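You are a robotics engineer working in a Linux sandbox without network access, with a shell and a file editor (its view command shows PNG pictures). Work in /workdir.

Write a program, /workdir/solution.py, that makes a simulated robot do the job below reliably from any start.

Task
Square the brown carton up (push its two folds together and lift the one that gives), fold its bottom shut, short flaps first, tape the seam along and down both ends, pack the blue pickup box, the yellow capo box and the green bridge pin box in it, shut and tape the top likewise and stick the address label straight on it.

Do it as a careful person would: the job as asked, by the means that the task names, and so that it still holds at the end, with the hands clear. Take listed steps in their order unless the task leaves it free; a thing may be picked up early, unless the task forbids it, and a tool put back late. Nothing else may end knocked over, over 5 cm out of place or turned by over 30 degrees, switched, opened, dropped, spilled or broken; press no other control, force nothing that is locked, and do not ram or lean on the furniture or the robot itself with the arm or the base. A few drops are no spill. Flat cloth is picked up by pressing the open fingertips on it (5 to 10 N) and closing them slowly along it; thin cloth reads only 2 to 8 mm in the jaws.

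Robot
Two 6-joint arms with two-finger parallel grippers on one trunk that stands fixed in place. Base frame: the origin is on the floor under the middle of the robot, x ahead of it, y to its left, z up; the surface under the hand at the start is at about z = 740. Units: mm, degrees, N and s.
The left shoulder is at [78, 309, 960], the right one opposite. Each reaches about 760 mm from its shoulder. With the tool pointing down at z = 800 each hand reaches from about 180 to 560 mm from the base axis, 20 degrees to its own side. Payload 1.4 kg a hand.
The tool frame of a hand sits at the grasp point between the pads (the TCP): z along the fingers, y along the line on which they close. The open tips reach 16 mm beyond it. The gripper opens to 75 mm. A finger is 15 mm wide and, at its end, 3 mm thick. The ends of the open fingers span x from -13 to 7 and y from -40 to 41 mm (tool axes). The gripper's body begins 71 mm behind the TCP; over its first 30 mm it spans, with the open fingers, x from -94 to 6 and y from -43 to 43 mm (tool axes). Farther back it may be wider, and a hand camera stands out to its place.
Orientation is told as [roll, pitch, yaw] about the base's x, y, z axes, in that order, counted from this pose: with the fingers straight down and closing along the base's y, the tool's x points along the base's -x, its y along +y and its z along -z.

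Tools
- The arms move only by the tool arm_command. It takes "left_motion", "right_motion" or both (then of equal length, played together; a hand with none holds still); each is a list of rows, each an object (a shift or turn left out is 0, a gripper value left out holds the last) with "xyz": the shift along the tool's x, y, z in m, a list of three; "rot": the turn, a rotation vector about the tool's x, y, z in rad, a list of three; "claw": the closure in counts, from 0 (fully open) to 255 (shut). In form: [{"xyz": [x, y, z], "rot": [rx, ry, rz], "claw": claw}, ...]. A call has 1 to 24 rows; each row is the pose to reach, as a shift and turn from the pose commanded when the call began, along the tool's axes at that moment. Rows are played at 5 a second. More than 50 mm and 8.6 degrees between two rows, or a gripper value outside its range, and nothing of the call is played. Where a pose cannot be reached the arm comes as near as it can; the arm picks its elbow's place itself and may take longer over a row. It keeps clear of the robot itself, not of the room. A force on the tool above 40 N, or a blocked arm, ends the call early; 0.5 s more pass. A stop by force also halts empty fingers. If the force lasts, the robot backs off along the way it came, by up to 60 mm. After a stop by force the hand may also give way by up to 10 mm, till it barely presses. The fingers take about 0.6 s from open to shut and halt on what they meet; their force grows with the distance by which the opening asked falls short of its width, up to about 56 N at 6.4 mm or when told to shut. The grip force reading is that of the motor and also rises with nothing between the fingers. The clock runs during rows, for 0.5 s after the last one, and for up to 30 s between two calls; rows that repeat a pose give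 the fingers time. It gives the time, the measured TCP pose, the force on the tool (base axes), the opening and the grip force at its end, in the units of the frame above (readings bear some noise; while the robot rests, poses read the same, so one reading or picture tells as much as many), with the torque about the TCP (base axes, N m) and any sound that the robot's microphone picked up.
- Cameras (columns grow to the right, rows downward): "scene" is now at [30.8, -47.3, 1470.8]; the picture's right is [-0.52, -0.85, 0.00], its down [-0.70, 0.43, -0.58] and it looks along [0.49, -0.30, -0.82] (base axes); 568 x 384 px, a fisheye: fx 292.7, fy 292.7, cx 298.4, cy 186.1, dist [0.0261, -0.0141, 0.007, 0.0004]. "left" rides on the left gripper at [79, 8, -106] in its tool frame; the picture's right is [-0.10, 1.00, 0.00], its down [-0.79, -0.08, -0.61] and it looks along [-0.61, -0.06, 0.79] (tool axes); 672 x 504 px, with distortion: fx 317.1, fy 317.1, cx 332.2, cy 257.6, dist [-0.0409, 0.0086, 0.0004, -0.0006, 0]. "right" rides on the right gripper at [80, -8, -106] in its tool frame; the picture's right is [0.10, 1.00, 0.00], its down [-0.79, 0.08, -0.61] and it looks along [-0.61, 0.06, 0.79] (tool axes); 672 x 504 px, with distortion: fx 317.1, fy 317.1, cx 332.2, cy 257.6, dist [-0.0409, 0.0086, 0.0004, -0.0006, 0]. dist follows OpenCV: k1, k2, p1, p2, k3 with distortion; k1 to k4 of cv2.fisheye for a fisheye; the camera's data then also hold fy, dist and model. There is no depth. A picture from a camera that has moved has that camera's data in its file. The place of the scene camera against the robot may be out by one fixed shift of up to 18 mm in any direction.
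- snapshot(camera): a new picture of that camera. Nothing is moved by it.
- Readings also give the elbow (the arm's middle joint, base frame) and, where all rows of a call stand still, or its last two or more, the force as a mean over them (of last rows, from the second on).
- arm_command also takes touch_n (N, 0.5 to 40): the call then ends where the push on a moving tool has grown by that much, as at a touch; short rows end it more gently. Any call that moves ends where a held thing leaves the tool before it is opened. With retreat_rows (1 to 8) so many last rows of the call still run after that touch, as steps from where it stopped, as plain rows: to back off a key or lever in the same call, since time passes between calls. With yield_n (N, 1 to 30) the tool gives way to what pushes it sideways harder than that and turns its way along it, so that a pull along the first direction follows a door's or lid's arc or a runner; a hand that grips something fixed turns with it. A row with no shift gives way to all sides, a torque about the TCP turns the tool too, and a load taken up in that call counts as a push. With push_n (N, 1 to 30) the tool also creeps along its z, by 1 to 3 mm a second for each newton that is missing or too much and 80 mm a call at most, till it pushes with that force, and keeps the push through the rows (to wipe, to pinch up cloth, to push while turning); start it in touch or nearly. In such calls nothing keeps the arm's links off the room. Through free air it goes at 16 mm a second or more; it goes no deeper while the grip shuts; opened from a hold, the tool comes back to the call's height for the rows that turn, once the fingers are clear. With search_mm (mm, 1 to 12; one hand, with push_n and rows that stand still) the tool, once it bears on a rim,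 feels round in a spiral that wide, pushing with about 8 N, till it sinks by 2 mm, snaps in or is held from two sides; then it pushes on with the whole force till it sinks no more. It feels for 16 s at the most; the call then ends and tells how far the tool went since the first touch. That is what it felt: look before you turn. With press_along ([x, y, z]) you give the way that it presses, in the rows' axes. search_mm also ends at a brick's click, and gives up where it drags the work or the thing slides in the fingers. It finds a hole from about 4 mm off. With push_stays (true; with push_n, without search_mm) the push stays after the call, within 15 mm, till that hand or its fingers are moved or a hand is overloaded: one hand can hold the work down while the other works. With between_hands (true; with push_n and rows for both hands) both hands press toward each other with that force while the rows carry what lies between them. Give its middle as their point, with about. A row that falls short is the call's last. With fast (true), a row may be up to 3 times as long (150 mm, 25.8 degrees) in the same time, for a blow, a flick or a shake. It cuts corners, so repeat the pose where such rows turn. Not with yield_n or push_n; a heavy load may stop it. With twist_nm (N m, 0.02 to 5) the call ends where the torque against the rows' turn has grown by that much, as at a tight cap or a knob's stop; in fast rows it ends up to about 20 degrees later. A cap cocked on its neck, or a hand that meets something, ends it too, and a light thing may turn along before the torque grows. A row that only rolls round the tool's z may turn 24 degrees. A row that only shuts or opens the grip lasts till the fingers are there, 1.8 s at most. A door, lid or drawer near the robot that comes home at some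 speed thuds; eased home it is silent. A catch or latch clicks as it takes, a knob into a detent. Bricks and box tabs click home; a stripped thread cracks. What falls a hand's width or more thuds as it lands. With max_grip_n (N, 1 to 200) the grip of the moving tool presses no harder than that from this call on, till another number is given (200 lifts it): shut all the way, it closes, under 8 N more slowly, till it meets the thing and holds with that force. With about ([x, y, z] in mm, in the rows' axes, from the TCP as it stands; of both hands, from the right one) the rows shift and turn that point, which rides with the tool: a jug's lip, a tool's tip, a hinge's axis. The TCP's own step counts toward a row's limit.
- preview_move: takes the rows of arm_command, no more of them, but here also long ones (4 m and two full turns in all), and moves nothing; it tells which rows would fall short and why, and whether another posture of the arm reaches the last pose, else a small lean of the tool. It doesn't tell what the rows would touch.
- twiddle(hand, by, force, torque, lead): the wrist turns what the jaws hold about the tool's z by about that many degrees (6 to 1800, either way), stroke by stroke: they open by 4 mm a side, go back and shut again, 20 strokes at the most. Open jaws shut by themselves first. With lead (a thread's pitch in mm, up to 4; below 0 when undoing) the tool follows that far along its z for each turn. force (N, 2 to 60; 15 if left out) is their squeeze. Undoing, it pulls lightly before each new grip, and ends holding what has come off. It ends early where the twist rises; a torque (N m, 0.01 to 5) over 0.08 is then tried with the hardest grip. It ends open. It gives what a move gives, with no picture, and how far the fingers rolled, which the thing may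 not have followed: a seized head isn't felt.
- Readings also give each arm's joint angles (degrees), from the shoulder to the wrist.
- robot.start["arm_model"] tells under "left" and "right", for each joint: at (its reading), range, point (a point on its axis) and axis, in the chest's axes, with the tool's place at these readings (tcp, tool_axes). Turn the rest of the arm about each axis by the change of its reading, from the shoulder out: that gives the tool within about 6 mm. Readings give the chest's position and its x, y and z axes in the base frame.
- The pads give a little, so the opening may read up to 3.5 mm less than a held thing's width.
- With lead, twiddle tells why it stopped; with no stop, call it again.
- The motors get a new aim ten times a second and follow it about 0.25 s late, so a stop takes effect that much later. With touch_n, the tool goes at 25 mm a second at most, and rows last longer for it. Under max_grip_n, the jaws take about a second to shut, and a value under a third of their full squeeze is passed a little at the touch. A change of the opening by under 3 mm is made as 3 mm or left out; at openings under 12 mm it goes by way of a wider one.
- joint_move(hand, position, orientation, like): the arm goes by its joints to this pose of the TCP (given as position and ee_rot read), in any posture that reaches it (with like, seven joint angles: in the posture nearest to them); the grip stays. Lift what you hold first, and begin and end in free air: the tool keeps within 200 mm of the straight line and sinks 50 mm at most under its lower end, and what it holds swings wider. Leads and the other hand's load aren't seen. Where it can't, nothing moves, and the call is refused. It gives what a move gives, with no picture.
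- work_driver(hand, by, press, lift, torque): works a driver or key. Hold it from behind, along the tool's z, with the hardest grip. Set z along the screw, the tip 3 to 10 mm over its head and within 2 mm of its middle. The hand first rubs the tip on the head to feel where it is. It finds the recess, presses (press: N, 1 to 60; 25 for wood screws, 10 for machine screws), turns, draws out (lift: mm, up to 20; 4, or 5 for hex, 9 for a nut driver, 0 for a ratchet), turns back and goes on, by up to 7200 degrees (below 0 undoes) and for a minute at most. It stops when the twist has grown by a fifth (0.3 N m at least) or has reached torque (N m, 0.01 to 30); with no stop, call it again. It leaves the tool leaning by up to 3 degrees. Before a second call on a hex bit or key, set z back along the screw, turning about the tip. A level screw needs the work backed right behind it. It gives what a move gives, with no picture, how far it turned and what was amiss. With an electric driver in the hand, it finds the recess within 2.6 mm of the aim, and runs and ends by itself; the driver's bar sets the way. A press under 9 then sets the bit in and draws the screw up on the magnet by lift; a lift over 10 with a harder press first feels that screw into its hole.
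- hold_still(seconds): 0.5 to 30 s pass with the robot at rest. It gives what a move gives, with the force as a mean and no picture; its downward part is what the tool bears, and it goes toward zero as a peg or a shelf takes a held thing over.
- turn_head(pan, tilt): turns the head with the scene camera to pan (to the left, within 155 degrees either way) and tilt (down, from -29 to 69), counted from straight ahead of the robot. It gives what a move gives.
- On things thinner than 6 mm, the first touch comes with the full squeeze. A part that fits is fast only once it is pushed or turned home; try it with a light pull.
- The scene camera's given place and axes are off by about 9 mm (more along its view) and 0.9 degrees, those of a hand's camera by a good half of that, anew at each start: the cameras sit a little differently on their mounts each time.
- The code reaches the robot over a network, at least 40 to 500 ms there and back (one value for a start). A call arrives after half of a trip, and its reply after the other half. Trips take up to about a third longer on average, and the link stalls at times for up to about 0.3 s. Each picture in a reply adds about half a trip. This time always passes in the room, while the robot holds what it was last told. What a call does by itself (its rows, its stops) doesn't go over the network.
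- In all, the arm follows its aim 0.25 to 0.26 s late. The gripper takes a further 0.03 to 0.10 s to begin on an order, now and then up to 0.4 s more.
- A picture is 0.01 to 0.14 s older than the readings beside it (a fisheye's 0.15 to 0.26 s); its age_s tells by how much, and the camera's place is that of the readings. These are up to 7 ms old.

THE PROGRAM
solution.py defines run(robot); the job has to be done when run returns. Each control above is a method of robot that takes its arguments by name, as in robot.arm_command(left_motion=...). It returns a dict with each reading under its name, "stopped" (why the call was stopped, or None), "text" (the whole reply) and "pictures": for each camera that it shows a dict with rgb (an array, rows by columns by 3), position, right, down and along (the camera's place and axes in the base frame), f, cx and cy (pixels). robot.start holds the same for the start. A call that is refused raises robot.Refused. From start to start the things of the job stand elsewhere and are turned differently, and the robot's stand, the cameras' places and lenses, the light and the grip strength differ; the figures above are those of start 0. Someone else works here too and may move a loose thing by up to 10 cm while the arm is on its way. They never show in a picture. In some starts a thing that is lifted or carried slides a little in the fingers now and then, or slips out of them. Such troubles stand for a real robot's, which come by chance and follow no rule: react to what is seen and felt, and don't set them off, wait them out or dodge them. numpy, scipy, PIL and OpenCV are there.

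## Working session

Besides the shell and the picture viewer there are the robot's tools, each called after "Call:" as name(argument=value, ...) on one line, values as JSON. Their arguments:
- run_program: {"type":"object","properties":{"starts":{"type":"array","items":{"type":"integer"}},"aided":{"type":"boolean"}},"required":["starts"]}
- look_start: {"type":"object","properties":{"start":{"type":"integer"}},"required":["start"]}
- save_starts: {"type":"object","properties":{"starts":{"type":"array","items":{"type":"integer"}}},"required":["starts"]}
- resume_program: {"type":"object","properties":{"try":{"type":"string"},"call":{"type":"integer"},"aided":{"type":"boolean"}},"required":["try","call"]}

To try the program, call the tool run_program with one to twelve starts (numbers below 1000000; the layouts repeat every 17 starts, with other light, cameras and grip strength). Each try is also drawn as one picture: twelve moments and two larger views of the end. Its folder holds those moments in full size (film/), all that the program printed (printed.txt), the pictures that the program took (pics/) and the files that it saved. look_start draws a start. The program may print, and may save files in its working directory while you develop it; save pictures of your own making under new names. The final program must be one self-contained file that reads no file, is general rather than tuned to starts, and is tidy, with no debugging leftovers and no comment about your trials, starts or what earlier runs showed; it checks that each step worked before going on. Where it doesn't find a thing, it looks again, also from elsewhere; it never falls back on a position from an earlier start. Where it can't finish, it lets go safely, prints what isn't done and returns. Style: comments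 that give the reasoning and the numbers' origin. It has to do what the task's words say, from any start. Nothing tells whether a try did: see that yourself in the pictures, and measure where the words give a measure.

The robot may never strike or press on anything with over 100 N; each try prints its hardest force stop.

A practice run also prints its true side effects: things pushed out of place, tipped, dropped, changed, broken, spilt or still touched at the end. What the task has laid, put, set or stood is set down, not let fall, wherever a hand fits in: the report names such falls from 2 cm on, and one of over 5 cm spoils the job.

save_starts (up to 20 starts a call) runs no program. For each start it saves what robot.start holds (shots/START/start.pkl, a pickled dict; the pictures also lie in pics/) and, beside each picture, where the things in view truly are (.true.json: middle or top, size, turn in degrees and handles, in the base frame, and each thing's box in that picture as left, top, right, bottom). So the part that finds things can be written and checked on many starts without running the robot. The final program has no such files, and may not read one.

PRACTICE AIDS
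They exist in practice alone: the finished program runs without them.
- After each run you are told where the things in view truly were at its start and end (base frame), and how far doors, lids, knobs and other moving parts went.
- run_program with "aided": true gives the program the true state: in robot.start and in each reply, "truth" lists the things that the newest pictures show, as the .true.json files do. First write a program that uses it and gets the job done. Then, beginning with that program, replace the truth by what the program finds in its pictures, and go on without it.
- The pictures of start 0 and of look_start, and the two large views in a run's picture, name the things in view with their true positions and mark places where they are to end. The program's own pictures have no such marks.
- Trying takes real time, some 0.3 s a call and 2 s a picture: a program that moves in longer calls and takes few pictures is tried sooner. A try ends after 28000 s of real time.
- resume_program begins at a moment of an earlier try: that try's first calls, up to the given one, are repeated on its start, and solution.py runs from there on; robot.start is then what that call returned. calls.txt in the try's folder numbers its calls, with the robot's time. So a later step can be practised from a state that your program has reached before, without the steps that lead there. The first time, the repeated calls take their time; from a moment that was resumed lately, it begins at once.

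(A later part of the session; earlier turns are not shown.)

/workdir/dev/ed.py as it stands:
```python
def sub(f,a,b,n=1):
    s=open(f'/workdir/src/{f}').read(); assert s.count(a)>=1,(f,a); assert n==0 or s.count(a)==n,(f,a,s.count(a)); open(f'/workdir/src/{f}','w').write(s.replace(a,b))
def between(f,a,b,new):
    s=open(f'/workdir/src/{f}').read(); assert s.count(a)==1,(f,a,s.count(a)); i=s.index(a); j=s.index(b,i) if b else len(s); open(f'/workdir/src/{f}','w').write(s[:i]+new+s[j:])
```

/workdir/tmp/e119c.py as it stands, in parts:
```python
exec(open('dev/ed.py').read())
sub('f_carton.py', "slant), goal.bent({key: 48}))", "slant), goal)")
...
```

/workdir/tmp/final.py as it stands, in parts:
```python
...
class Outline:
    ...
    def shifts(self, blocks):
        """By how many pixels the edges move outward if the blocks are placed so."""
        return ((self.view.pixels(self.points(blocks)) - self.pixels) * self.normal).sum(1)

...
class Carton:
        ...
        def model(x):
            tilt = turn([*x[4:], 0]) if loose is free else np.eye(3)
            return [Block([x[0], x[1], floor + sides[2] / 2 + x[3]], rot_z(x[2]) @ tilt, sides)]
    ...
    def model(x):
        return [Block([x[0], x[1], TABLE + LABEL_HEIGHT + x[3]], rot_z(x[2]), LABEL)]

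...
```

View /workdir/tmp/walls.png

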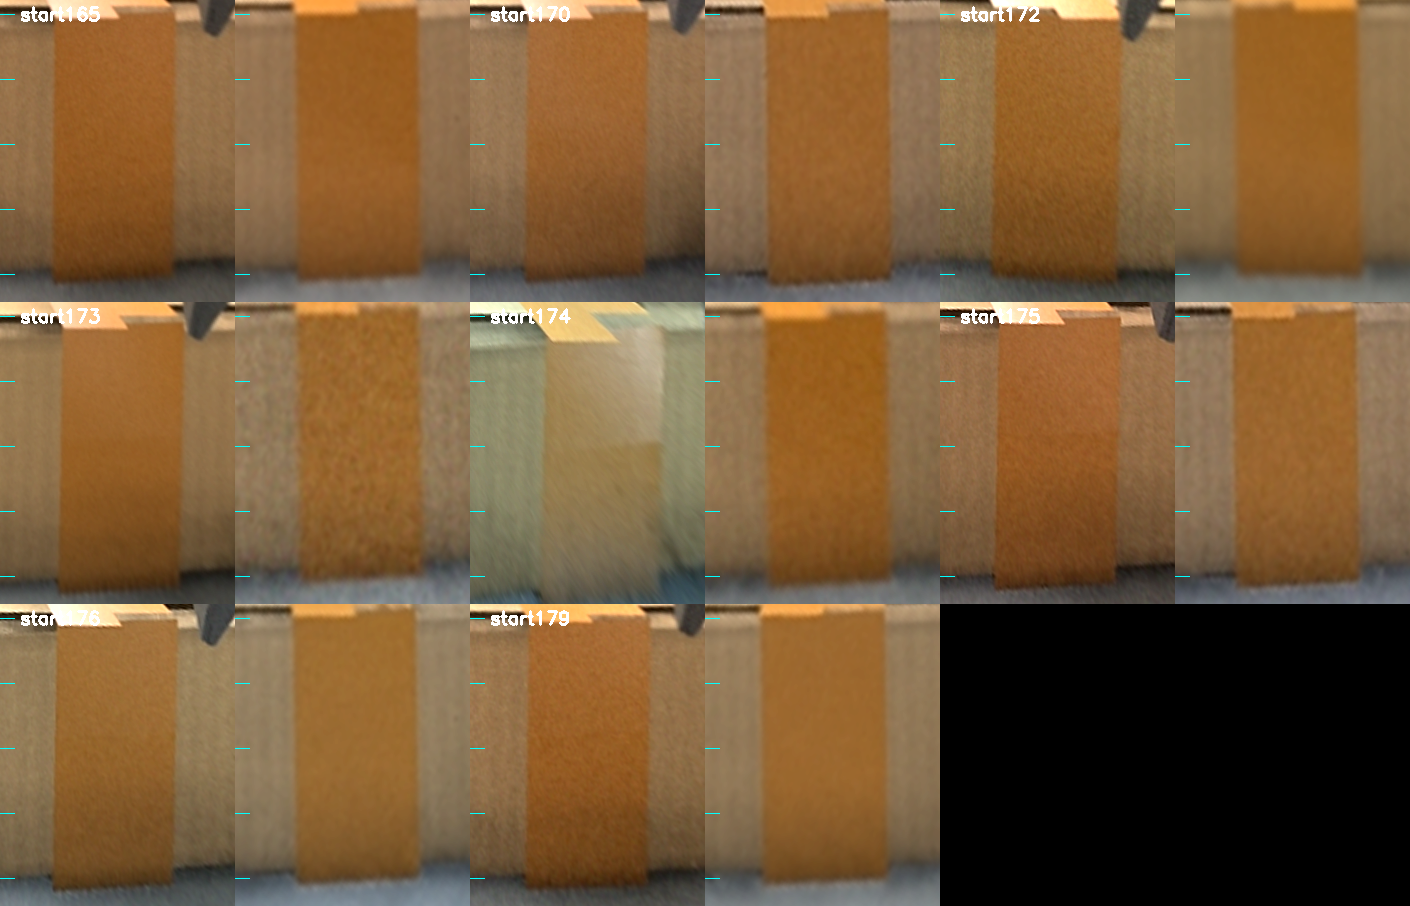

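```bash
cd /workdir && sed -n 1,60p src/a_core.py; grep -n "LEG" src/*.py | cut -c1-200; wc -l src/*.py
```

```text
"""Squares up a carton, shuts and tapes its bottom, packs three boxes, shuts and tapes the top, and labels it.

The program first calibrates the arms and cameras against each other and surveys the station. From then on it
looks, takes the first step that the things it sees still call for, and looks again. So each step is checked
by what it leaves behind, and one that failed, or whose thing was moved or has slipped, simply comes up again.

Things are found by fitting their known shapes to the edges in the pictures. Each step chooses its grasps by
the room that they leave the joints and the hand. The arms are soft, so a push is made by commanding the
joints as far beyond their place as their springs need for that force.

Units are mm, degrees and N, in the base frame, unless a comment says otherwise.
"""
import collections
import contextlib
import functools
import itertools
import pickle  #dev
import re

import cv2
import numpy as np
from scipy.spatial.distance import cdist
from scipy.spatial.transform import Rotation

X, Y, Z = np.eye(3)
NONE = np.zeros(3)
TABLE = 740.0


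class Trouble(Exception):
    """A step did not come off, and going on would do harm."""


class Unreachable(Trouble):
    """No posture of the arm can do a step from where the things are."""


# ---------------------------------------------------------------- geometry

def unit(v):
    return np.asarray(v, float) / np.linalg.norm(v)


def cosd(a):
    return np.cos(np.radians(a))


def sind(a):
    return np.sin(np.radians(a))


def atan2d(y, x):
    return np.degrees(np.arctan2(y, x))


def wrap(a, period=360):
    return (a + period / 2) % period - period / 2


def rot_x(a):
src/d_carton.py:10:LEG = 50.0                  # the tape runs so far down the ends, as on the leaflet; the two strips don't quite meet
src/g_tape.py:8:FOOT = WALL - 12 + LEG
   378 src/a_core.py
   290 src/b_view.py
   182 src/c_plan.py
   165 src/c_sight.py
   102 src/d_carton.py
    57 src/d_gun.py
   248 src/d_things.py
   298 src/e_bench.py
   476 src/f_carton.py
   399 src/g_tape.py
   309 src/h_pack.py
   186 src/i_run.py
  3090 total
```

```bash
cd /workdir && cat src/b_view.py src/c_sight.py
```

```text
# ----------------------------------------------------------------- cameras

def finger_points(width, side):
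    """Corners of one finger in the tool frame: a wedge from its thin end to its root."""
    return np.array([[x, side * (width / 2 + y), z]
                     for z, xs, ys in ((TIP, (-8, 7), (0, 3)), (-62, (-80, 7), (0, 33)))
                     for x in xs for y in ys])


PALM = np.array(list(itertools.product((-94, 10), (-48, 48), (-95, -62))), float)
BALL = np.array([unit(v) for v in itertools.product((-1, 0, 1), repeat=3) if any(v)])

# Hue, its tolerance, and the saturations at which a colour sets in, is full, and fades again. They are
# measured in the plane of log(red / green) and log(blue / green); sheen bleaches, and shade deepens them.
PAINTS = {"card": (-55, 17, (0.12, 0.24, 1.1, 1.5)), "red": (-8, 22, (0.25, 0.45, 3, 4)),
          "yellow": (-80, 14, (0.4, 0.6, 3, 4)), "green": (-146, 28, (0.12, 0.25, 3, 4)),
          "blue": (124, 14, (0.1, 0.22, 3, 4)), "blue mat": (146, 11, (0.1, 0.22, 3, 4))}
SHADES = {"white": ((-0.9, 0.25), (0, 1)), "dark": ((-0.8, -0.3), (1, 0))}     # by the log of the brightness


def sample(image, pixels):
    """The picture's values at any array of pixels; 0 outside of it."""
    flat = np.asarray(pixels, np.float32).reshape(-1, 2)
    padded = np.vstack([flat, np.zeros((-len(flat) % 256 + 256, 2), np.float32)]).reshape(-1, 256, 2)
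    values = cv2.remap(image, padded, None, cv2.INTER_LINEAR).reshape(-1, *image.shape[2:])
    return values[:len(flat)].reshape(*np.shape(pixels)[:-1], *image.shape[2:])


def stacked(blocks):
    return [np.array([getattr(block, key) for block in blocks]) for key in ("p", "R", "half")]


def reach_into(eye, points, blocks):
    """How far beyond each point the ray from the eye first meets a block (mm; infinite if never)."""
    p, R, half = stacked(blocks)
    way = points.reshape(-1, 3) - eye
    far = np.linalg.norm(way, axis=1)
    step = 1 / ((way / far[:, None]) @ R + 1e-12)
    middle, wide = ((p - eye)[:, None] @ R) * step, half[:, None] * abs(step)
    enter, leave = (middle - wide).max(2), (middle + wide).min(2)
    return (np.where((enter < leave) & (enter > 0), enter, np.inf).min(0) - far).reshape(points.shape[:-1])


class View:
    """A picture with the true place of its camera."""

    def __init__(self, picture, body, camera):
        self.rgb, self.name, self.body = picture["rgb"], camera, body
        self.K = np.array([[picture["f"], 0, picture["cx"]], [0, picture["fy"], picture["cy"]], [0, 0, 1]])
        self.dist, self.fisheye = np.array(picture["dist"], float), picture["model"] == "fisheye"
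        u, _, v = np.linalg.svd(np.column_stack([picture["right"], picture["down"], picture["along"]]))
        self.given = Pose(picture["position"], u @ v)
        self.arm = {"left": body.left, "right": body.right}.get(camera)
        self.postures = [(arm, arm.q, arm.width) for arm in body.arms]
        self.paints = {}
        if self.arm:
            self.q = self.arm.q
            if self.arm.camera is None:
                tool = self.arm.chain(self.q)[2]
                self.arm.camera = (tool.R.T @ (self.given.p - tool.p), tool.R.T @ self.given.R)
        self.place()

    def place(self, play=np.zeros(6)):
        """Works out the camera's pose from the calibration; play is this picture's own error."""
        if self.arm:
            carrier, (p, R) = self.arm.pose_at(self.q + play), self.arm.camera
        else:
            carrier, (p, R) = Pose(self.given.p + 3 * play[:3], self.given.R @ turn(play[3:] / 4)), self.body.head
        self.p, self.R = carrier.p + carrier.R @ p, carrier.R @ R

    def rays(self, pixels):
        """Unit directions of pixels, in the camera's axes."""
        undistort = cv2.fisheye.undistortPoints if self.fisheye else cv2.undistortPoints
        flat = undistort(np.array(pixels, float).reshape(-1, 1, 2), self.K, self.dist)[:, 0]
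        rays = np.column_stack([flat, np.ones(len(flat))])
        return rays / np.linalg.norm(rays, axis=1, keepdims=True)

    def lens(self, v):
        """Pixels of points given in the camera's axes."""
        k = self.dist
        if self.fisheye:
            r = np.hypot(v[..., 0], v[..., 1]) + 1e-9
            a = np.arctan2(r, v[..., 2])
            s = a * (1 + k[0] * a ** 2 + k[1] * a ** 4 + k[2] * a ** 6 + k[3] * a ** 8) / r
            x, y = v[..., 0] * s, v[..., 1] * s
        else:
            depth = np.maximum(v[..., 2], 0.3 * np.linalg.norm(v, axis=-1))
            a, b = v[..., 0] / depth, v[..., 1] / depth
            r = a * a + b * b
            s = 1 + k[0] * r + k[1] * r ** 2 + k[4] * r ** 3
            x = a * s + 2 * k[2] * a * b + k[3] * (r + 2 * a * a)
            y = b * s + k[2] * (r + 2 * b * b) + 2 * k[3] * a * b
        return np.stack([self.K[0, 0] * x + self.K[0, 2], self.K[1, 1] * y + self.K[1, 2]], -1)

    def pixels(self, points):
        return self.lens((points - self.p) @ self.R)

    def clear(self):
        """Mask of the pixels that the robot's arms leave free."""
        mask = np.full(self.rgb.shape[:2], 255, np.uint8)
        for arm, q, width in self.postures:
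            tool, joints = arm.pose_at(q), arm.chain(q + arm.offset)[0] + arm.shift
            parts = [tool.p + part @ tool.R.T for part in (PALM, finger_points(width, 1), finger_points(width, -1))]
            if arm is not self.arm:
                limbs = [(*joints[k:k + 2], 42) for k in range(4)] + [
                    (tool.p + tool.R @ [-44, 0, -100], joints[4], 42), (tool.p + tool.R @ [84, 0, -116], joints[4], 26),
                    (joints[4], joints[4] - 75 * arm.side * arm.chain(q + arm.offset)[1][4], 40)]
                parts += [np.vstack([a + (b - a) * t + radius * BALL for t in ends]) for a, b, radius in limbs
                          for ends in ((0, 0.5), (0.5, 1))]
            for part in parts:
                v = (part - self.p) @ self.R
                if (v[:, 2] > 0.3 * np.linalg.norm(v, axis=1)).any():
                    cv2.fillConvexPoly(mask, cv2.convexHull(self.lens(v).astype(np.int32)), 0)
        return cv2.erode(mask, np.ones((15, 15) if self.arm else (5, 5), np.uint8))

    def sees(self, points, blocks=()):
        """Which of the points are in the picture, and hidden neither by the robot nor by the blocks."""
        v = (points - self.p) @ self.R
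        pixels = self.lens(v)
        free = (sample(self.clear, pixels) == 255) & (v[..., 2] > 0.45 * np.linalg.norm(v, axis=-1))
        free[free] = reach_into(self.p, points[free], [DECK, *blocks]) > -1.5
        return free

    def colours(self):
        """Hue (degrees), saturation and lightness of each pixel, against the room's grey."""
        logs = np.log(cv2.GaussianBlur(self.rgb.astype(np.float32), (0, 0), 0.8) + 4)
        tint = logs[..., ::2] - logs[..., 1:2]
        usable = (self.clear > 0) & (self.rgb[..., 1] > 40) & (self.rgb.max(2) < 250)
        some, levels, grey = tint[usable][::7], logs[..., 1][usable][::7], self.body.greys.get(self.name)
        if grey is None:
            grey = np.zeros(2)
            for within in (0.3, 0.15, 0.1):
                near = np.linalg.norm(some - grey, axis=1) < within
                grey = np.median(some[near], 0)
            grey = self.body.greys[self.name] = np.r_[grey, np.median(levels[near])].astype(np.float32)
        red, blue = cv2.split(tint - grey[:2])
        return np.array([np.degrees(np.arctan2(blue, red)), np.hypot(red, blue), logs[..., 1] - grey[2]], np.float16)

    def paint(self, name, pixels):
        """How well, from 0 to 1, the pixels have this colour."""
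        if name not in self.paints:
            hue, saturation, lightness = self.colours.astype(np.float32)
            if name in PAINTS:
                middle, wide, strengths = PAINTS[name]
                fits = np.exp(-(wrap(hue - middle) / wide) ** 4) * np.interp(saturation, strengths, (0, 1, 1, 0))
            else:
                fits = np.interp(lightness, *SHADES[name]) * np.interp(saturation, (0.12, 0.25), (1, 0))
            self.paints[name] = np.round(255 * fits).astype(np.uint8)
        return sample(self.paints[name], pixels) / np.float32(255)


# ------------------------------------------------------------- calibration
# The hands are up to 6 degrees and 2 cm from where they are read. Nearly all of that is fixed for
# a start: a zero error in each joint, a shift of each arm, and the seats of the cameras. These are
# the values that make the same spots of the room agree in pictures from many postures.

def common_spots(views):
    """Spots seen in three or more pictures: each sighting's picture, spot and ray."""
    sift, found = cv2.SIFT_create(2500, contrastThreshold=0.015, enable_precise_upscale=True), []
    for view in views:
        keys, marks = sift.detectAndCompute(cv2.cvtColor(view.rgb, cv2.COLOR_RGB2GRAY), view.clear)
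        pixels = np.round([key.pt for key in keys], 2)
        found.append(len(keys) > 15 and (pixels, view.rays(pixels), np.sqrt(marks / marks.sum(1, keepdims=True))))
    parent = {}

    def root(a):
        while parent.setdefault(a, a) != a:
            a = parent[a]
        return a

    for i, j in itertools.combinations(range(len(views)), 2):
        if not (found[i] and found[j]):
            continue
        (pix_a, ray_a, mark_a), (pix_b, ray_b, mark_b) = found[i], found[j]
        alike = mark_a @ mark_b.T
        a, b = np.arange(len(alike)), alike.argmax(1)
        best, mutual = alike[a, b], alike.argmax(0)[b] == a
        alike[a, b] = 0
        normal = np.cross(ray_a @ views[i].R.T, views[j].p - views[i].p)
        miss = abs((normal * (ray_b[b] @ views[j].R.T)).sum(1)) / np.linalg.norm(normal, axis=1)
        # Lowe's ratio of 0.8, and rays that meet within what the uncalibrated arms allow.
        keep = mutual & (1 - best < 0.64 * (1 - alike.max(1))) & (miss < 0.25)
        a, b = a[keep], b[keep]
        if len(a) < 15:
            continue
        agree = cv2.findEssentialMat(ray_a[a, :2] / ray_a[a, 2:], ray_b[b, :2] / ray_b[b, 2:], np.eye(3),
                                     cv2.RANSAC, 0.995, 1.2 / 317, maxIters=300)[1]
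        if agree is not None and agree.sum() >= 15:
            for m, n in zip(a[agree[:, 0] > 0], b[agree[:, 0] > 0]):
                parent[root((i, *pix_a[m]))] = root((j, *pix_b[n]))
    groups = {}
    for sighting in parent:
        groups.setdefault(root(sighting), []).append(sighting)
    groups = [g for g in groups.values() if len({s[0] for s in g}) == len(g) >= 3]
    if len(groups) < 100:
        raise Trouble("the cameras see too little to calibrate the arms")
    picture = np.array([s[0] for g in groups for s in g])
    spot = np.array([k for k, g in enumerate(groups) for _ in g])
    rays = np.array([views[s[0]].rays(s[1:])[0] for g in groups for s in g])
    return picture, spot, rays


def calibrate(body, views):
    """Bundle adjustment of the arms' and cameras' errors. Returns the spots."""
    picture, spot, rays = common_spots(views)
    n, m = len(views), spot.max() + 1
    seats = [arm.camera for arm in body.arms]
    # Expected sizes: joint zeros, arm shift, camera seat (mm, degrees); scene camera; play per picture.
    spread = np.r_[[.4, .4, .4, 3, 3, 3, 10, 10, 10, 3, 3, 3, .35, .35, .35] * 2,
                   [9, 9, 9, .6, .6, .6], [.1, .1, .1, .2, .2, .2] * n]

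    def cameras(x):
        for arm, (p, R), e in zip(body.arms, seats, x[:30].reshape(2, 15)):
            arm.offset, arm.shift, arm.camera = e[:6], e[6:9], (p + e[9:12], R @ turn(e[12:]))
        body.head = (x[30:33], turn(x[33:36]))
        for view, play in zip(views, x[36:].reshape(n, 6)):
            view.place(play)
        return np.array([view.p for view in views]), np.array([view.R for view in views])

    def total(index, size, values):
        out = np.zeros((size,) + values.shape[1:])
        np.add.at(out, index, values)
        return out

    x = np.zeros(len(spread))
    P, R = cameras(x)
    across = np.stack([np.cross(rays, Y), np.cross(rays, np.cross(rays, Y))], 1)
    across *= 317 / np.linalg.norm(across, axis=2, keepdims=True)       # a miss then counts in pixels
    way = np.einsum("nij,nj->ni", R[picture], rays)
    guess = P[picture] + way * np.clip((TABLE + 40 - P[picture, 2]) / np.minimum(way[:, 2], -.1), 100, 900)[:, None]
    off_ray = 1.01 * np.eye(3) - way[:, :, None] * way[:, None]
    spots = np.linalg.solve(total(spot, m, off_ray), total(spot, m, off_ray @ guess[..., None]))[..., 0]
    for scale in (30, 20, 10, 5, 3, 2, 1, 1, .7, .7, .7, .7):           # ever less is forgiven
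        chain = np.zeros((n, 6, len(x)))
        for k in range(42):     # the pictures' own errors don't interact, so six trials serve them all
            step = np.zeros(len(x))
            step[k if k < 36 else slice(k, None, 6)] = 1e-2
            P2, R2 = cameras(x + step)
            rate = np.hstack([P2 - P, np.radians(turn_of(R2 @ R.transpose(0, 2, 1)))]) / 1e-2
            chain[np.arange(n), :, k if k < 36 else k + 6 * np.arange(n)] = rate
        chain = chain.reshape(6 * n, -1)
        v = spots[spot] - P[picture]
        far = np.linalg.norm(v, axis=1)[:, None, None]
        world = across @ R[picture].transpose(0, 2, 1)
        miss = world @ v[..., None] / far
        by_spot = (world - miss * v[:, None] / far) / far
        by_camera = np.concatenate([-by_spot, by_spot @ cross_matrix(v)], 2)
        weight = 2 / (scale ** 2 + (miss ** 2).sum(1, keepdims=True))
        spot_t, camera_t = (weight * by_spot).transpose(0, 2, 1), (weight * by_camera).transpose(0, 2, 1)
        inverse = np.linalg.inv(total(spot, m, spot_t @ by_spot) + 1e-5 * np.eye(3))
        pull = total(spot, m, spot_t @ miss)
        link = np.zeros((n, 6, m, 3))
        link[picture, :, spot] = camera_t @ by_spot
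        linked = np.einsum("cpi,pij->cpj", link.reshape(6 * n, m, 3), inverse).reshape(6 * n, -1)
        link = link.reshape(6 * n, -1)
        normal = -linked @ link.T           # the spots are eliminated (Schur complement)
        for i, block in enumerate(total(picture, n, camera_t @ by_camera)):
            normal[6 * i:6 * i + 6, 6 * i:6 * i + 6] += block
        slope = total(picture, n, camera_t @ miss).ravel() - linked @ pull.ravel()
        step = -np.linalg.solve(chain.T @ normal @ chain + np.diag(spread ** -2), chain.T @ slope + x / spread ** 2)
        x = x + step
        spots = spots - (inverse @ (pull + (link.T @ chain @ step).reshape(m, 3, 1)))[..., 0]
        P, R = cameras(x)
    DEV.note('calib', x[:36].round(2).tolist(), 'play', x[36:].reshape(n, 6).std(0).round(2), m, np.median(np.linalg.norm(miss, axis=1)))  #dev
    return spots


def aimed(eye, target, roll, arm):
    """The pose at which a hand camera at the eye has the target just clear of the fingertips."""
    R = axes(np.subtract(target, eye), -Z) @ rot_z(roll) @ rot_y(20)
    return Pose(eye - R @ [80, -8 * arm.side, -106], R)


# Eye, target and roll of the pictures for the calibration: all at least 20 cm above the table, toward
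# the printed things on it, with the wrists turned every way.
SURVEY = {
    "left": [((230, 330, 1090), (560, 200, 740), 45), ((200, 200, 1000), (600, 60, 760), -10),
             ((250, 250, 1130), (560, 0, 760), -60), ((300, 200, 1060), (520, -150, 760), -20),
             ((300, 100, 1080), (440, 100, 740), -35), ((230, 30, 1080), (560, 20, 740), 25),
             ((260, 100, 1110), (540, -120, 760), 40), ((200, 30, 1020), (620, -120, 780), 75),
             ((220, 120, 980), (640, -100, 800), 10)],
    "right": [((230, -480, 1080), (560, -400, 740), -45), ((200, -330, 1000), (600, -220, 780), 10),
              ((240, -380, 1100), (560, -180, 760), 55), ((300, -280, 1060), (520, 60, 760), 20),
              ((290, -100, 1080), (460, 60, 740), 35), ((220, -80, 1060), (560, -140, 760), -25),
              ((260, -180, 1110), (540, 20, 760), -40), ((200, -100, 1020), (620, -60, 780), -75),
              ((220, -200, 980), (640, -80, 800), -10)]}


# ------------------------------------------------------- fitting models to pictures

class Disc(Block):
    """A round face; what it hides is taken to be a square within it."""
    ROUND = 1.5     # its radius over half of that square's side

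    def __init__(self, centre, R, radius):
        super().__init__(centre, R, [2 * radius / self.ROUND] * 2 + [0.2])


def contour(block, eye, step):
    """Points of a block's outline as seen from the eye (in its half sizes), and the line's direction there."""
    if isinstance(block, Disc):
        angles = np.linspace(0, 360, int(10 * block.half[0] / step) + 4)[1:]
        return (block.ROUND * np.column_stack([cosd(angles), sind(angles), 0 * angles]),
                np.column_stack([-sind(angles), cosd(angles), 0 * angles]))
    eye, points, ways = (eye - block.p) @ block.R, [np.zeros((0, 3))], [np.zeros((0, 3))]
    for i, j, k in ((0, 1, 2), (1, 2, 0), (2, 0, 1)):
        n = int(2 * block.half[i] / step)
        for a, b in itertools.product((-1, 1), repeat=2) if n else ():
            if (a * eye[j] > block.half[j]) != (b * eye[k] > block.half[k]):     # just one of its faces shows
                line = np.zeros((n, 3))
                line[:, i], line[:, j], line[:, k] = (2 * np.arange(n) + 1) / n - 1, a, b
                points.append(line)
                ways.append(np.eye(3)[[i] * n])
    return np.vstack(points), np.vstack(ways)


class Outline:
    """The points on the edges of some blocks that a view shows; rim marks those against the background."""

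    def __init__(self, view, blocks, others, step, only=None):
        chosen = range(len(blocks)) if only is None else [only]
        found = [contour(blocks[k], view.p, step) for k in chosen]
        self.view, self.block = view, np.repeat(chosen, [len(local) for local, _ in found])
        self.local, way = (np.vstack(part) for part in zip(*found))
        points = self.points(blocks)
        keep = view.sees(points, [*blocks, *others])
        self.block, self.local, way, points = self.block[keep], self.local[keep], way[keep], points[keep]
        p, R, _ = (part[self.block] for part in stacked(blocks))
        out = np.cross(np.einsum("nij,nj->ni", R, way), points - view.p)
        out *= (np.sign((out * (points - p)).sum(1)) / np.linalg.norm(out, axis=1))[:, None]
        self.rim = np.isinf(reach_into(view.p, points + 2.5 * out, blocks))
        self.pixels = view.pixels(points)
        along = view.pixels(points + np.einsum("nij,nj->ni", R, way)) - self.pixels
        normal = along[:, ::-1] * [1, -1] / np.linalg.norm(along, axis=1, keepdims=True)
        self.normal = normal * np.sign((normal * (view.pixels(points + out) - self.pixels)).sum(1, keepdims=True))

    def points(self, blocks):
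        p, R, half = (part[self.block] for part in stacked(blocks))
        return p + np.einsum("nij,nj->ni", R, half * self.local)

    def shifts(self, blocks):
        """By how many pixels the edges move outward if the blocks are placed so."""
        return ((self.view.pixels(self.points(blocks)) - self.pixels) * self.normal).sum(1)

    def edges(self, paints, reach, most=5):
        """The likeliest edges across each point: how far out they are (pixels), and their merit (0 to 1)."""
        across = np.arange(-reach - 4, reach + 5)
        line = self.pixels[:, None] + across[:, None] * self.normal[:, None]
        colour = sum(sample(self.view.rgb.astype(np.float32), line + k * self.normal[:, None, ::-1] * [1, -1])
                     for k in (-1.5, 0, 1.5)) / 3
        slope = np.linalg.norm(colour[:, 2:] - colour[:, :-2], axis=2) / 2
        slope, before, after = slope[:, 3:-3], slope[:, 2:-4], slope[:, 4:-2]
        level = colour.mean(2)
        contrast = (slope / (10 + (level[:, 2:-6] + level[:, 6:-2]) / 2)) ** 2
        paint = np.choose(self.block[:, None] % len(paints), [self.view.paint(name, line) for name in paints])
        inside, outside = np.maximum(paint[:, :-8], paint[:, 2:-6]), np.minimum(paint[:, 6:-2], paint[:, 8:])
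        fits = np.where(self.rim[:, None], 0.2 * inside + 0.8 * np.maximum(inside - outside, 0), 0.5 * inside) + 0.05
        # Grain and the flutes' stripes make slopes of 2 % a pixel; a true edge has 5 % or more.
        merit = (slope >= before) * (slope > after) * fits * contrast / (contrast + 0.05 ** 2)
        merit *= sample(self.view.clear, line[:, 4:-4]) == 255
        where = across[4:-4] + (after - before) / (2 * np.maximum(2 * slope - before - after, 1e-6))
        best = np.argsort(-merit, axis=1)[:, :most]
        return np.take_along_axis(np.clip(where, -reach, reach), best, 1), np.take_along_axis(merit, best, 1)


STRAY = 0.04    # the merit of "no edge here": weaker edges count for little


def fit(model, x, spread, views, paints, others=(), step=9.0):
    """The parameters at which a model's blocks agree best with the edges in the views.

    spread is how far they may be from x. Also returns the share of its rim that is then seen, from 0 to 1.
    """
    x, spread, n = np.array(x, float), np.array(spread, float), len(x)
    first, chance = x, np.random.default_rng(0)
    for share, starts in ((1, 24), (0.25, 6), (0.05, 1)):
        blocks = model(x)
        outlines = [o for o in (Outline(view, blocks, others, step) for view in views) if len(o.block) > 3]
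        if not outlines:
            return x, 0.0
        trials = [model(x + 0.01 * change) for change in np.diag(spread)]
        rates, found = [], []
        for k, outline in enumerate(outlines):
            # Each picture may be out by a shift of its own: a hand's camera by 0.15 degrees and 0.7 mm.
            far = np.linalg.norm(outline.points(blocks) - outline.view.p, axis=1, keepdims=True)
            rate = np.zeros((len(outline.block), n + 2 * len(outlines)))
            rate[:, :n] = np.column_stack([outline.shifts(trial) for trial in trials]) / 0.01
            rate[:, n + 2 * k:n + 2 * k + 2] = outline.normal * (np.hypot(0.8, 220 / far) if outline.view.arm else 0.5)
            rates.append(rate)
            wide = np.percentile(np.linalg.norm(rate[:, :n], axis=1), 80)
            found.append(outline.edges(paints, int(min(4 + 2 * share * wide, 60))))
        rate, (where, merit) = np.vstack(rates), (np.vstack(part) for part in zip(*found))
        prior = np.r_[(first - x) / spread, np.zeros(2 * len(outlines))]
        moves = np.zeros((starts, len(prior)))
        moves[1:, :n] = chance.normal(0, 0.9 * share, (starts - 1, n))
        loose = share * np.linalg.norm(rate[:, :n], axis=1)
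        for part in (0.5, 0.35, 0.25, 0.17, 0.12, 0.08, 0.05, 0.03, 0.01, 0, 0):   # expectation maximisation, ever stricter
            blur = (part * loose) ** 2 + 0.8 ** 2
            miss = where - (moves @ rate.T)[..., None]
            belief = merit * np.exp(-miss ** 2 / (2 * blur[:, None]))
            total = STRAY + belief.sum(2)
            weight = 0.2 / (blur * total)       # neighbouring points err alike, so five count as one
            normal = (rate.T * (weight * belief.sum(2))[:, None]) @ rate + np.eye(len(prior))
            moves = np.linalg.solve(normal, ((weight * (belief * where).sum(2)) @ rate + prior)[..., None])[..., 0]
        best = np.argmax(0.2 * np.log(total).sum(1) - ((moves - prior) ** 2).sum(1) / 2)
        x = x + spread * moves[best, :n]
    rim = np.concatenate([outline.rim for outline in outlines])
    DEV.fitted = outlines, moves[best, n:].reshape(-1, 2), total[best] > 0.2, np.sqrt(np.diag(np.linalg.inv(normal[best])))[:n] * spread  #dev
    return x, (total[best][rim] > 0.2).sum() / (rim.sum() + 4)


def from_above(views, paint, height, low, high, others=(), step=5.0):
    """A map of a colour on a level plane, as the mean of the views; and the places of its cells."""
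    cells = np.stack(np.meshgrid(*map(np.arange, low, high, (step, step)), [height], indexing="ij"), -1)[:, :, 0]
    seen = [view.sees(cells, others) for view in views]
    found = sum(sees * view.paint(paint, view.pixels(cells)) for view, sees in zip(views, seen))
    return (found / np.maximum(sum(seen), 1)).astype(np.float32), cells


def candidates(views, paint, blocks, low, high, yaws, others=(), most=4, step=5.0):
    """Places (x, y, yaw) at which a colour fills the ground plan of some blocks, and ends round it."""
    reach = int(max(np.linalg.norm(block.p[:2]) + np.linalg.norm(block.half[:2]) for block in blocks) / step) + 6
    # Seen at a slant, a thing smears over any one plane; only its plan is covered both high up and low down.
    (upper, cells), (lower, _) = (from_above(views, paint, blocks[0].p[2] + up * blocks[0].half[2], np.subtract(low, step * reach),
                                             np.add(high, step * reach), others, step) for up in (0.8, -0.8))
    plan = np.minimum(upper, lower)
    grid, scores = np.stack(np.mgrid[-reach:reach + 1, -reach:reach + 1, :1], -1)[:, :, 0] * step, []
    for yaw in yaws:
        inside = np.any([(abs((grid @ rot_z(yaw) - block.p * [1, 1, 0]) @ block.R) <= block.half).all(2) for block in blocks], 0)
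        ring = cv2.dilate(inside.astype(np.uint8), np.ones((9, 9), np.uint8)) - inside
        scores.append(cv2.matchTemplate(plan, (inside / inside.sum() - ring / ring.sum()).astype(np.float32), cv2.TM_CCORR))
    scores, places = np.array(scores), []
    for _ in range(most):
        k, i, j = np.unravel_index(scores.argmax(), scores.shape)
        if scores[k, i, j] > 0.12:
            places.append([*cells[i + reach, j + reach, :2], yaws[k]])
        scores[max(k - 1, 0):k + 2, max(i - 4, 0):i + 5, max(j - 4, 0):j + 5] = -1
    return places


def best_fit(model, starts, spread, views, paints, others=(), step=9.0, ample=0.8):
    """The best of the fits from several starts, which are tried until one is ample."""
    best = (None, 0.0)
    for start in starts:
        found = fit(model, start, spread, views, paints, others, step)
        if 0.25 < found[1] <= ample:        # partly on the thing; from there, the rest may be in reach
            found = max(found, fit(model, found[0], spread, views, paints, others, step), key=lambda found: found[1])
        best = max(best, found, key=lambda found: found[1])
        if best[1] > ample:
            break
    return best
```

```bash
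cd /workdir && cat src/d_gun.py
```

```text
# ---------------------------------------------------------------- the tape gun
# Its axes: the origin in the middle of the roller, x from the handle toward the head, y toward the
# blade, z along the roller to the open side, which is up where it lies.

ROLLER = 12.0
ROLL, ROLL_RADIUS = np.array([-102.5, 60.3, 0]), 52.5
HANDLE = np.array([-182.0, 32, -5])
SLANT = 10.0
GUN_WEIGHT, GUN_MIDDLE = 4.2, np.array([-120.0, 45, 0])
GUN_BALLS = np.array([[*ROLL[:2] + 28 * np.array([cosd(a), sind(a)]), 0, 28] for a in range(0, 360, 45)] +
                     [[-x, 32, 0, 15] for x in (160, 190, 250, 285)] + [[-45, 22, z, 14] for z in (-16, 14)] +
                     [[0, 0, z, 9] for z in (-18, 16)])


def gun_in_tool(slant):
    """The gun's pose in the frame of the tool that holds it, the camera toward its head."""
    R = (rot_z(180) @ rpy(0, slant, 0)).T
    return Pose(-R @ HANDLE, R)


def wielding(held, roller, R):
    """The tool's pose for a pose of the gun."""
    tool = R @ held.R.T
    return Pose(roller - tool @ held.p, tool)


def gun_axes(way, lean):
    """The gun upright on its way, the blade behind, the handle leaning ahead."""
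    x, y = -sind(lean) * way - cosd(lean) * Z, -cosd(lean) * way + sind(lean) * Z
    return np.column_stack([x, y, np.cross(x, y)])


def on_seam(carton, s):
    """The roller's middle, and the way that it presses, s mm along the tape from the middle of the seam."""
    way = carton.way
    flat, arc = LONG / 2 + CARD, np.pi / 2 * ROLLER
    bend = np.sign(s) * np.clip(90 * (abs(s) - flat) / arc, 0, 90)
    out = cosd(bend) * Z + sind(bend) * way
    return carton.middle + np.clip(s, -flat, flat) * way + (FACE - max(0, abs(s) - flat - arc)) * Z + ROLLER * out, -out


def rolling(carton, held, s, lean, force, gap=0.0):
    """The right hand's pose with the roller s mm along the tape."""
    roller, press = on_seam(carton, s)
    return wielding(held, roller - gap * press, gun_axes(carton.way, lean)).pushing(force * press, roller)


def gun_balls(held):
    return np.column_stack([held.p + GUN_BALLS[:, :3] @ held.R.T, GUN_BALLS[:, 3]])


def gun_blocks(gun):
    """Blocks round the handle, the roll and the head of the lying gun."""
    return [Block(gun.p + gun.R @ [x, y, 1], gun.R @ rot_z(angle), size) for x, y, angle, size in (
        (-231, 32, 0, [126, 30, 40]), (-111, 65, 0, [88, 88, 58]), (-41, 15, -25, [115, 40, 58]))]
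```

```bash
cd /workdir && python3 - <<'E'
exec(open('dev/ed.py').read())
sub('d_carton.py',"as on the leaflet; the two strips don't quite meet","as on the leaflet: half of the wall's height",1)
sub('b_view.py',"so six trials serve them all","so six small steps serve them all",1)
sub('c_sight.py',"trials = [model(x + 0.01 * change)","varied = [model(x + 0.01 * change)",1)
sub('c_sight.py',"[outline.shifts(trial) for trial in trials]","[outline.shifts(variant) for variant in varied]",1)
E
sed -n 1,20p src/d_carton.py; grep -n -i "trial" src/*.py | cut -c1-170; python3 dev/final.py; cp -r src bak/src_121; cp solution.py bak/solution_121.py; grep -n -E "open\(|pickle|truth|import " solution.py; grep -n "print(" solution.py | cut -c1-170
```

```text
# ------------------------------------------------------------------ the carton

CARD = 3.5
LONG, WIDE, TALL = 220.0, 150.0, 101.5      # inside; the folds hinge at the inner faces
FLAP = 74.7
FACE = (TALL + CARD) / 2    # from the middle to a shut end
LYING, UPRIGHT, BOTTOM_UP = 0, 90, 270      # its roll about its length; it comes lying on its front
LEG = 50.0                  # the tape runs so far down the ends, as on the leaflet: half of the wall's height


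class Carton:
    """The carton in its own axes: x along its length to the right, y from its bottom to its top.

    Its origin is the middle of the front wall's inner face, and z points from there into it.
    square is the angle of the folds: 0 when flat, 90 when squared up.
    """
    SIDES = ("front", "right", "back", "left")

3034 lines, longest 153
unused local span _along
unused local span _roll
unused local lay _dip
undefined set()
["LEG = 50.0                  # the tape runs so far down the ends, as on the leaflet: half of the wall's height", 'self.eases = {}                         # how well the carton can be taped at the places tried so far', "# By the steps' names: how often each was tried and broken off, and at which places of the carton it is hopele"]
13:import collections
14:import contextlib
15:import functools
16:import itertools
17:import re
19:import cv2
20:import numpy as np
21:from scipy.spatial.distance import cdist
22:from scipy.spatial.transform import Rotation
3010:                print(f"{trouble}; letting go and looking again")
3032:        print(f"The robot could not {failed}. Not done: {'; '.join(job.undone() or [failed])}.")
3034:        print("The carton is packed, taped and labelled.")
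```

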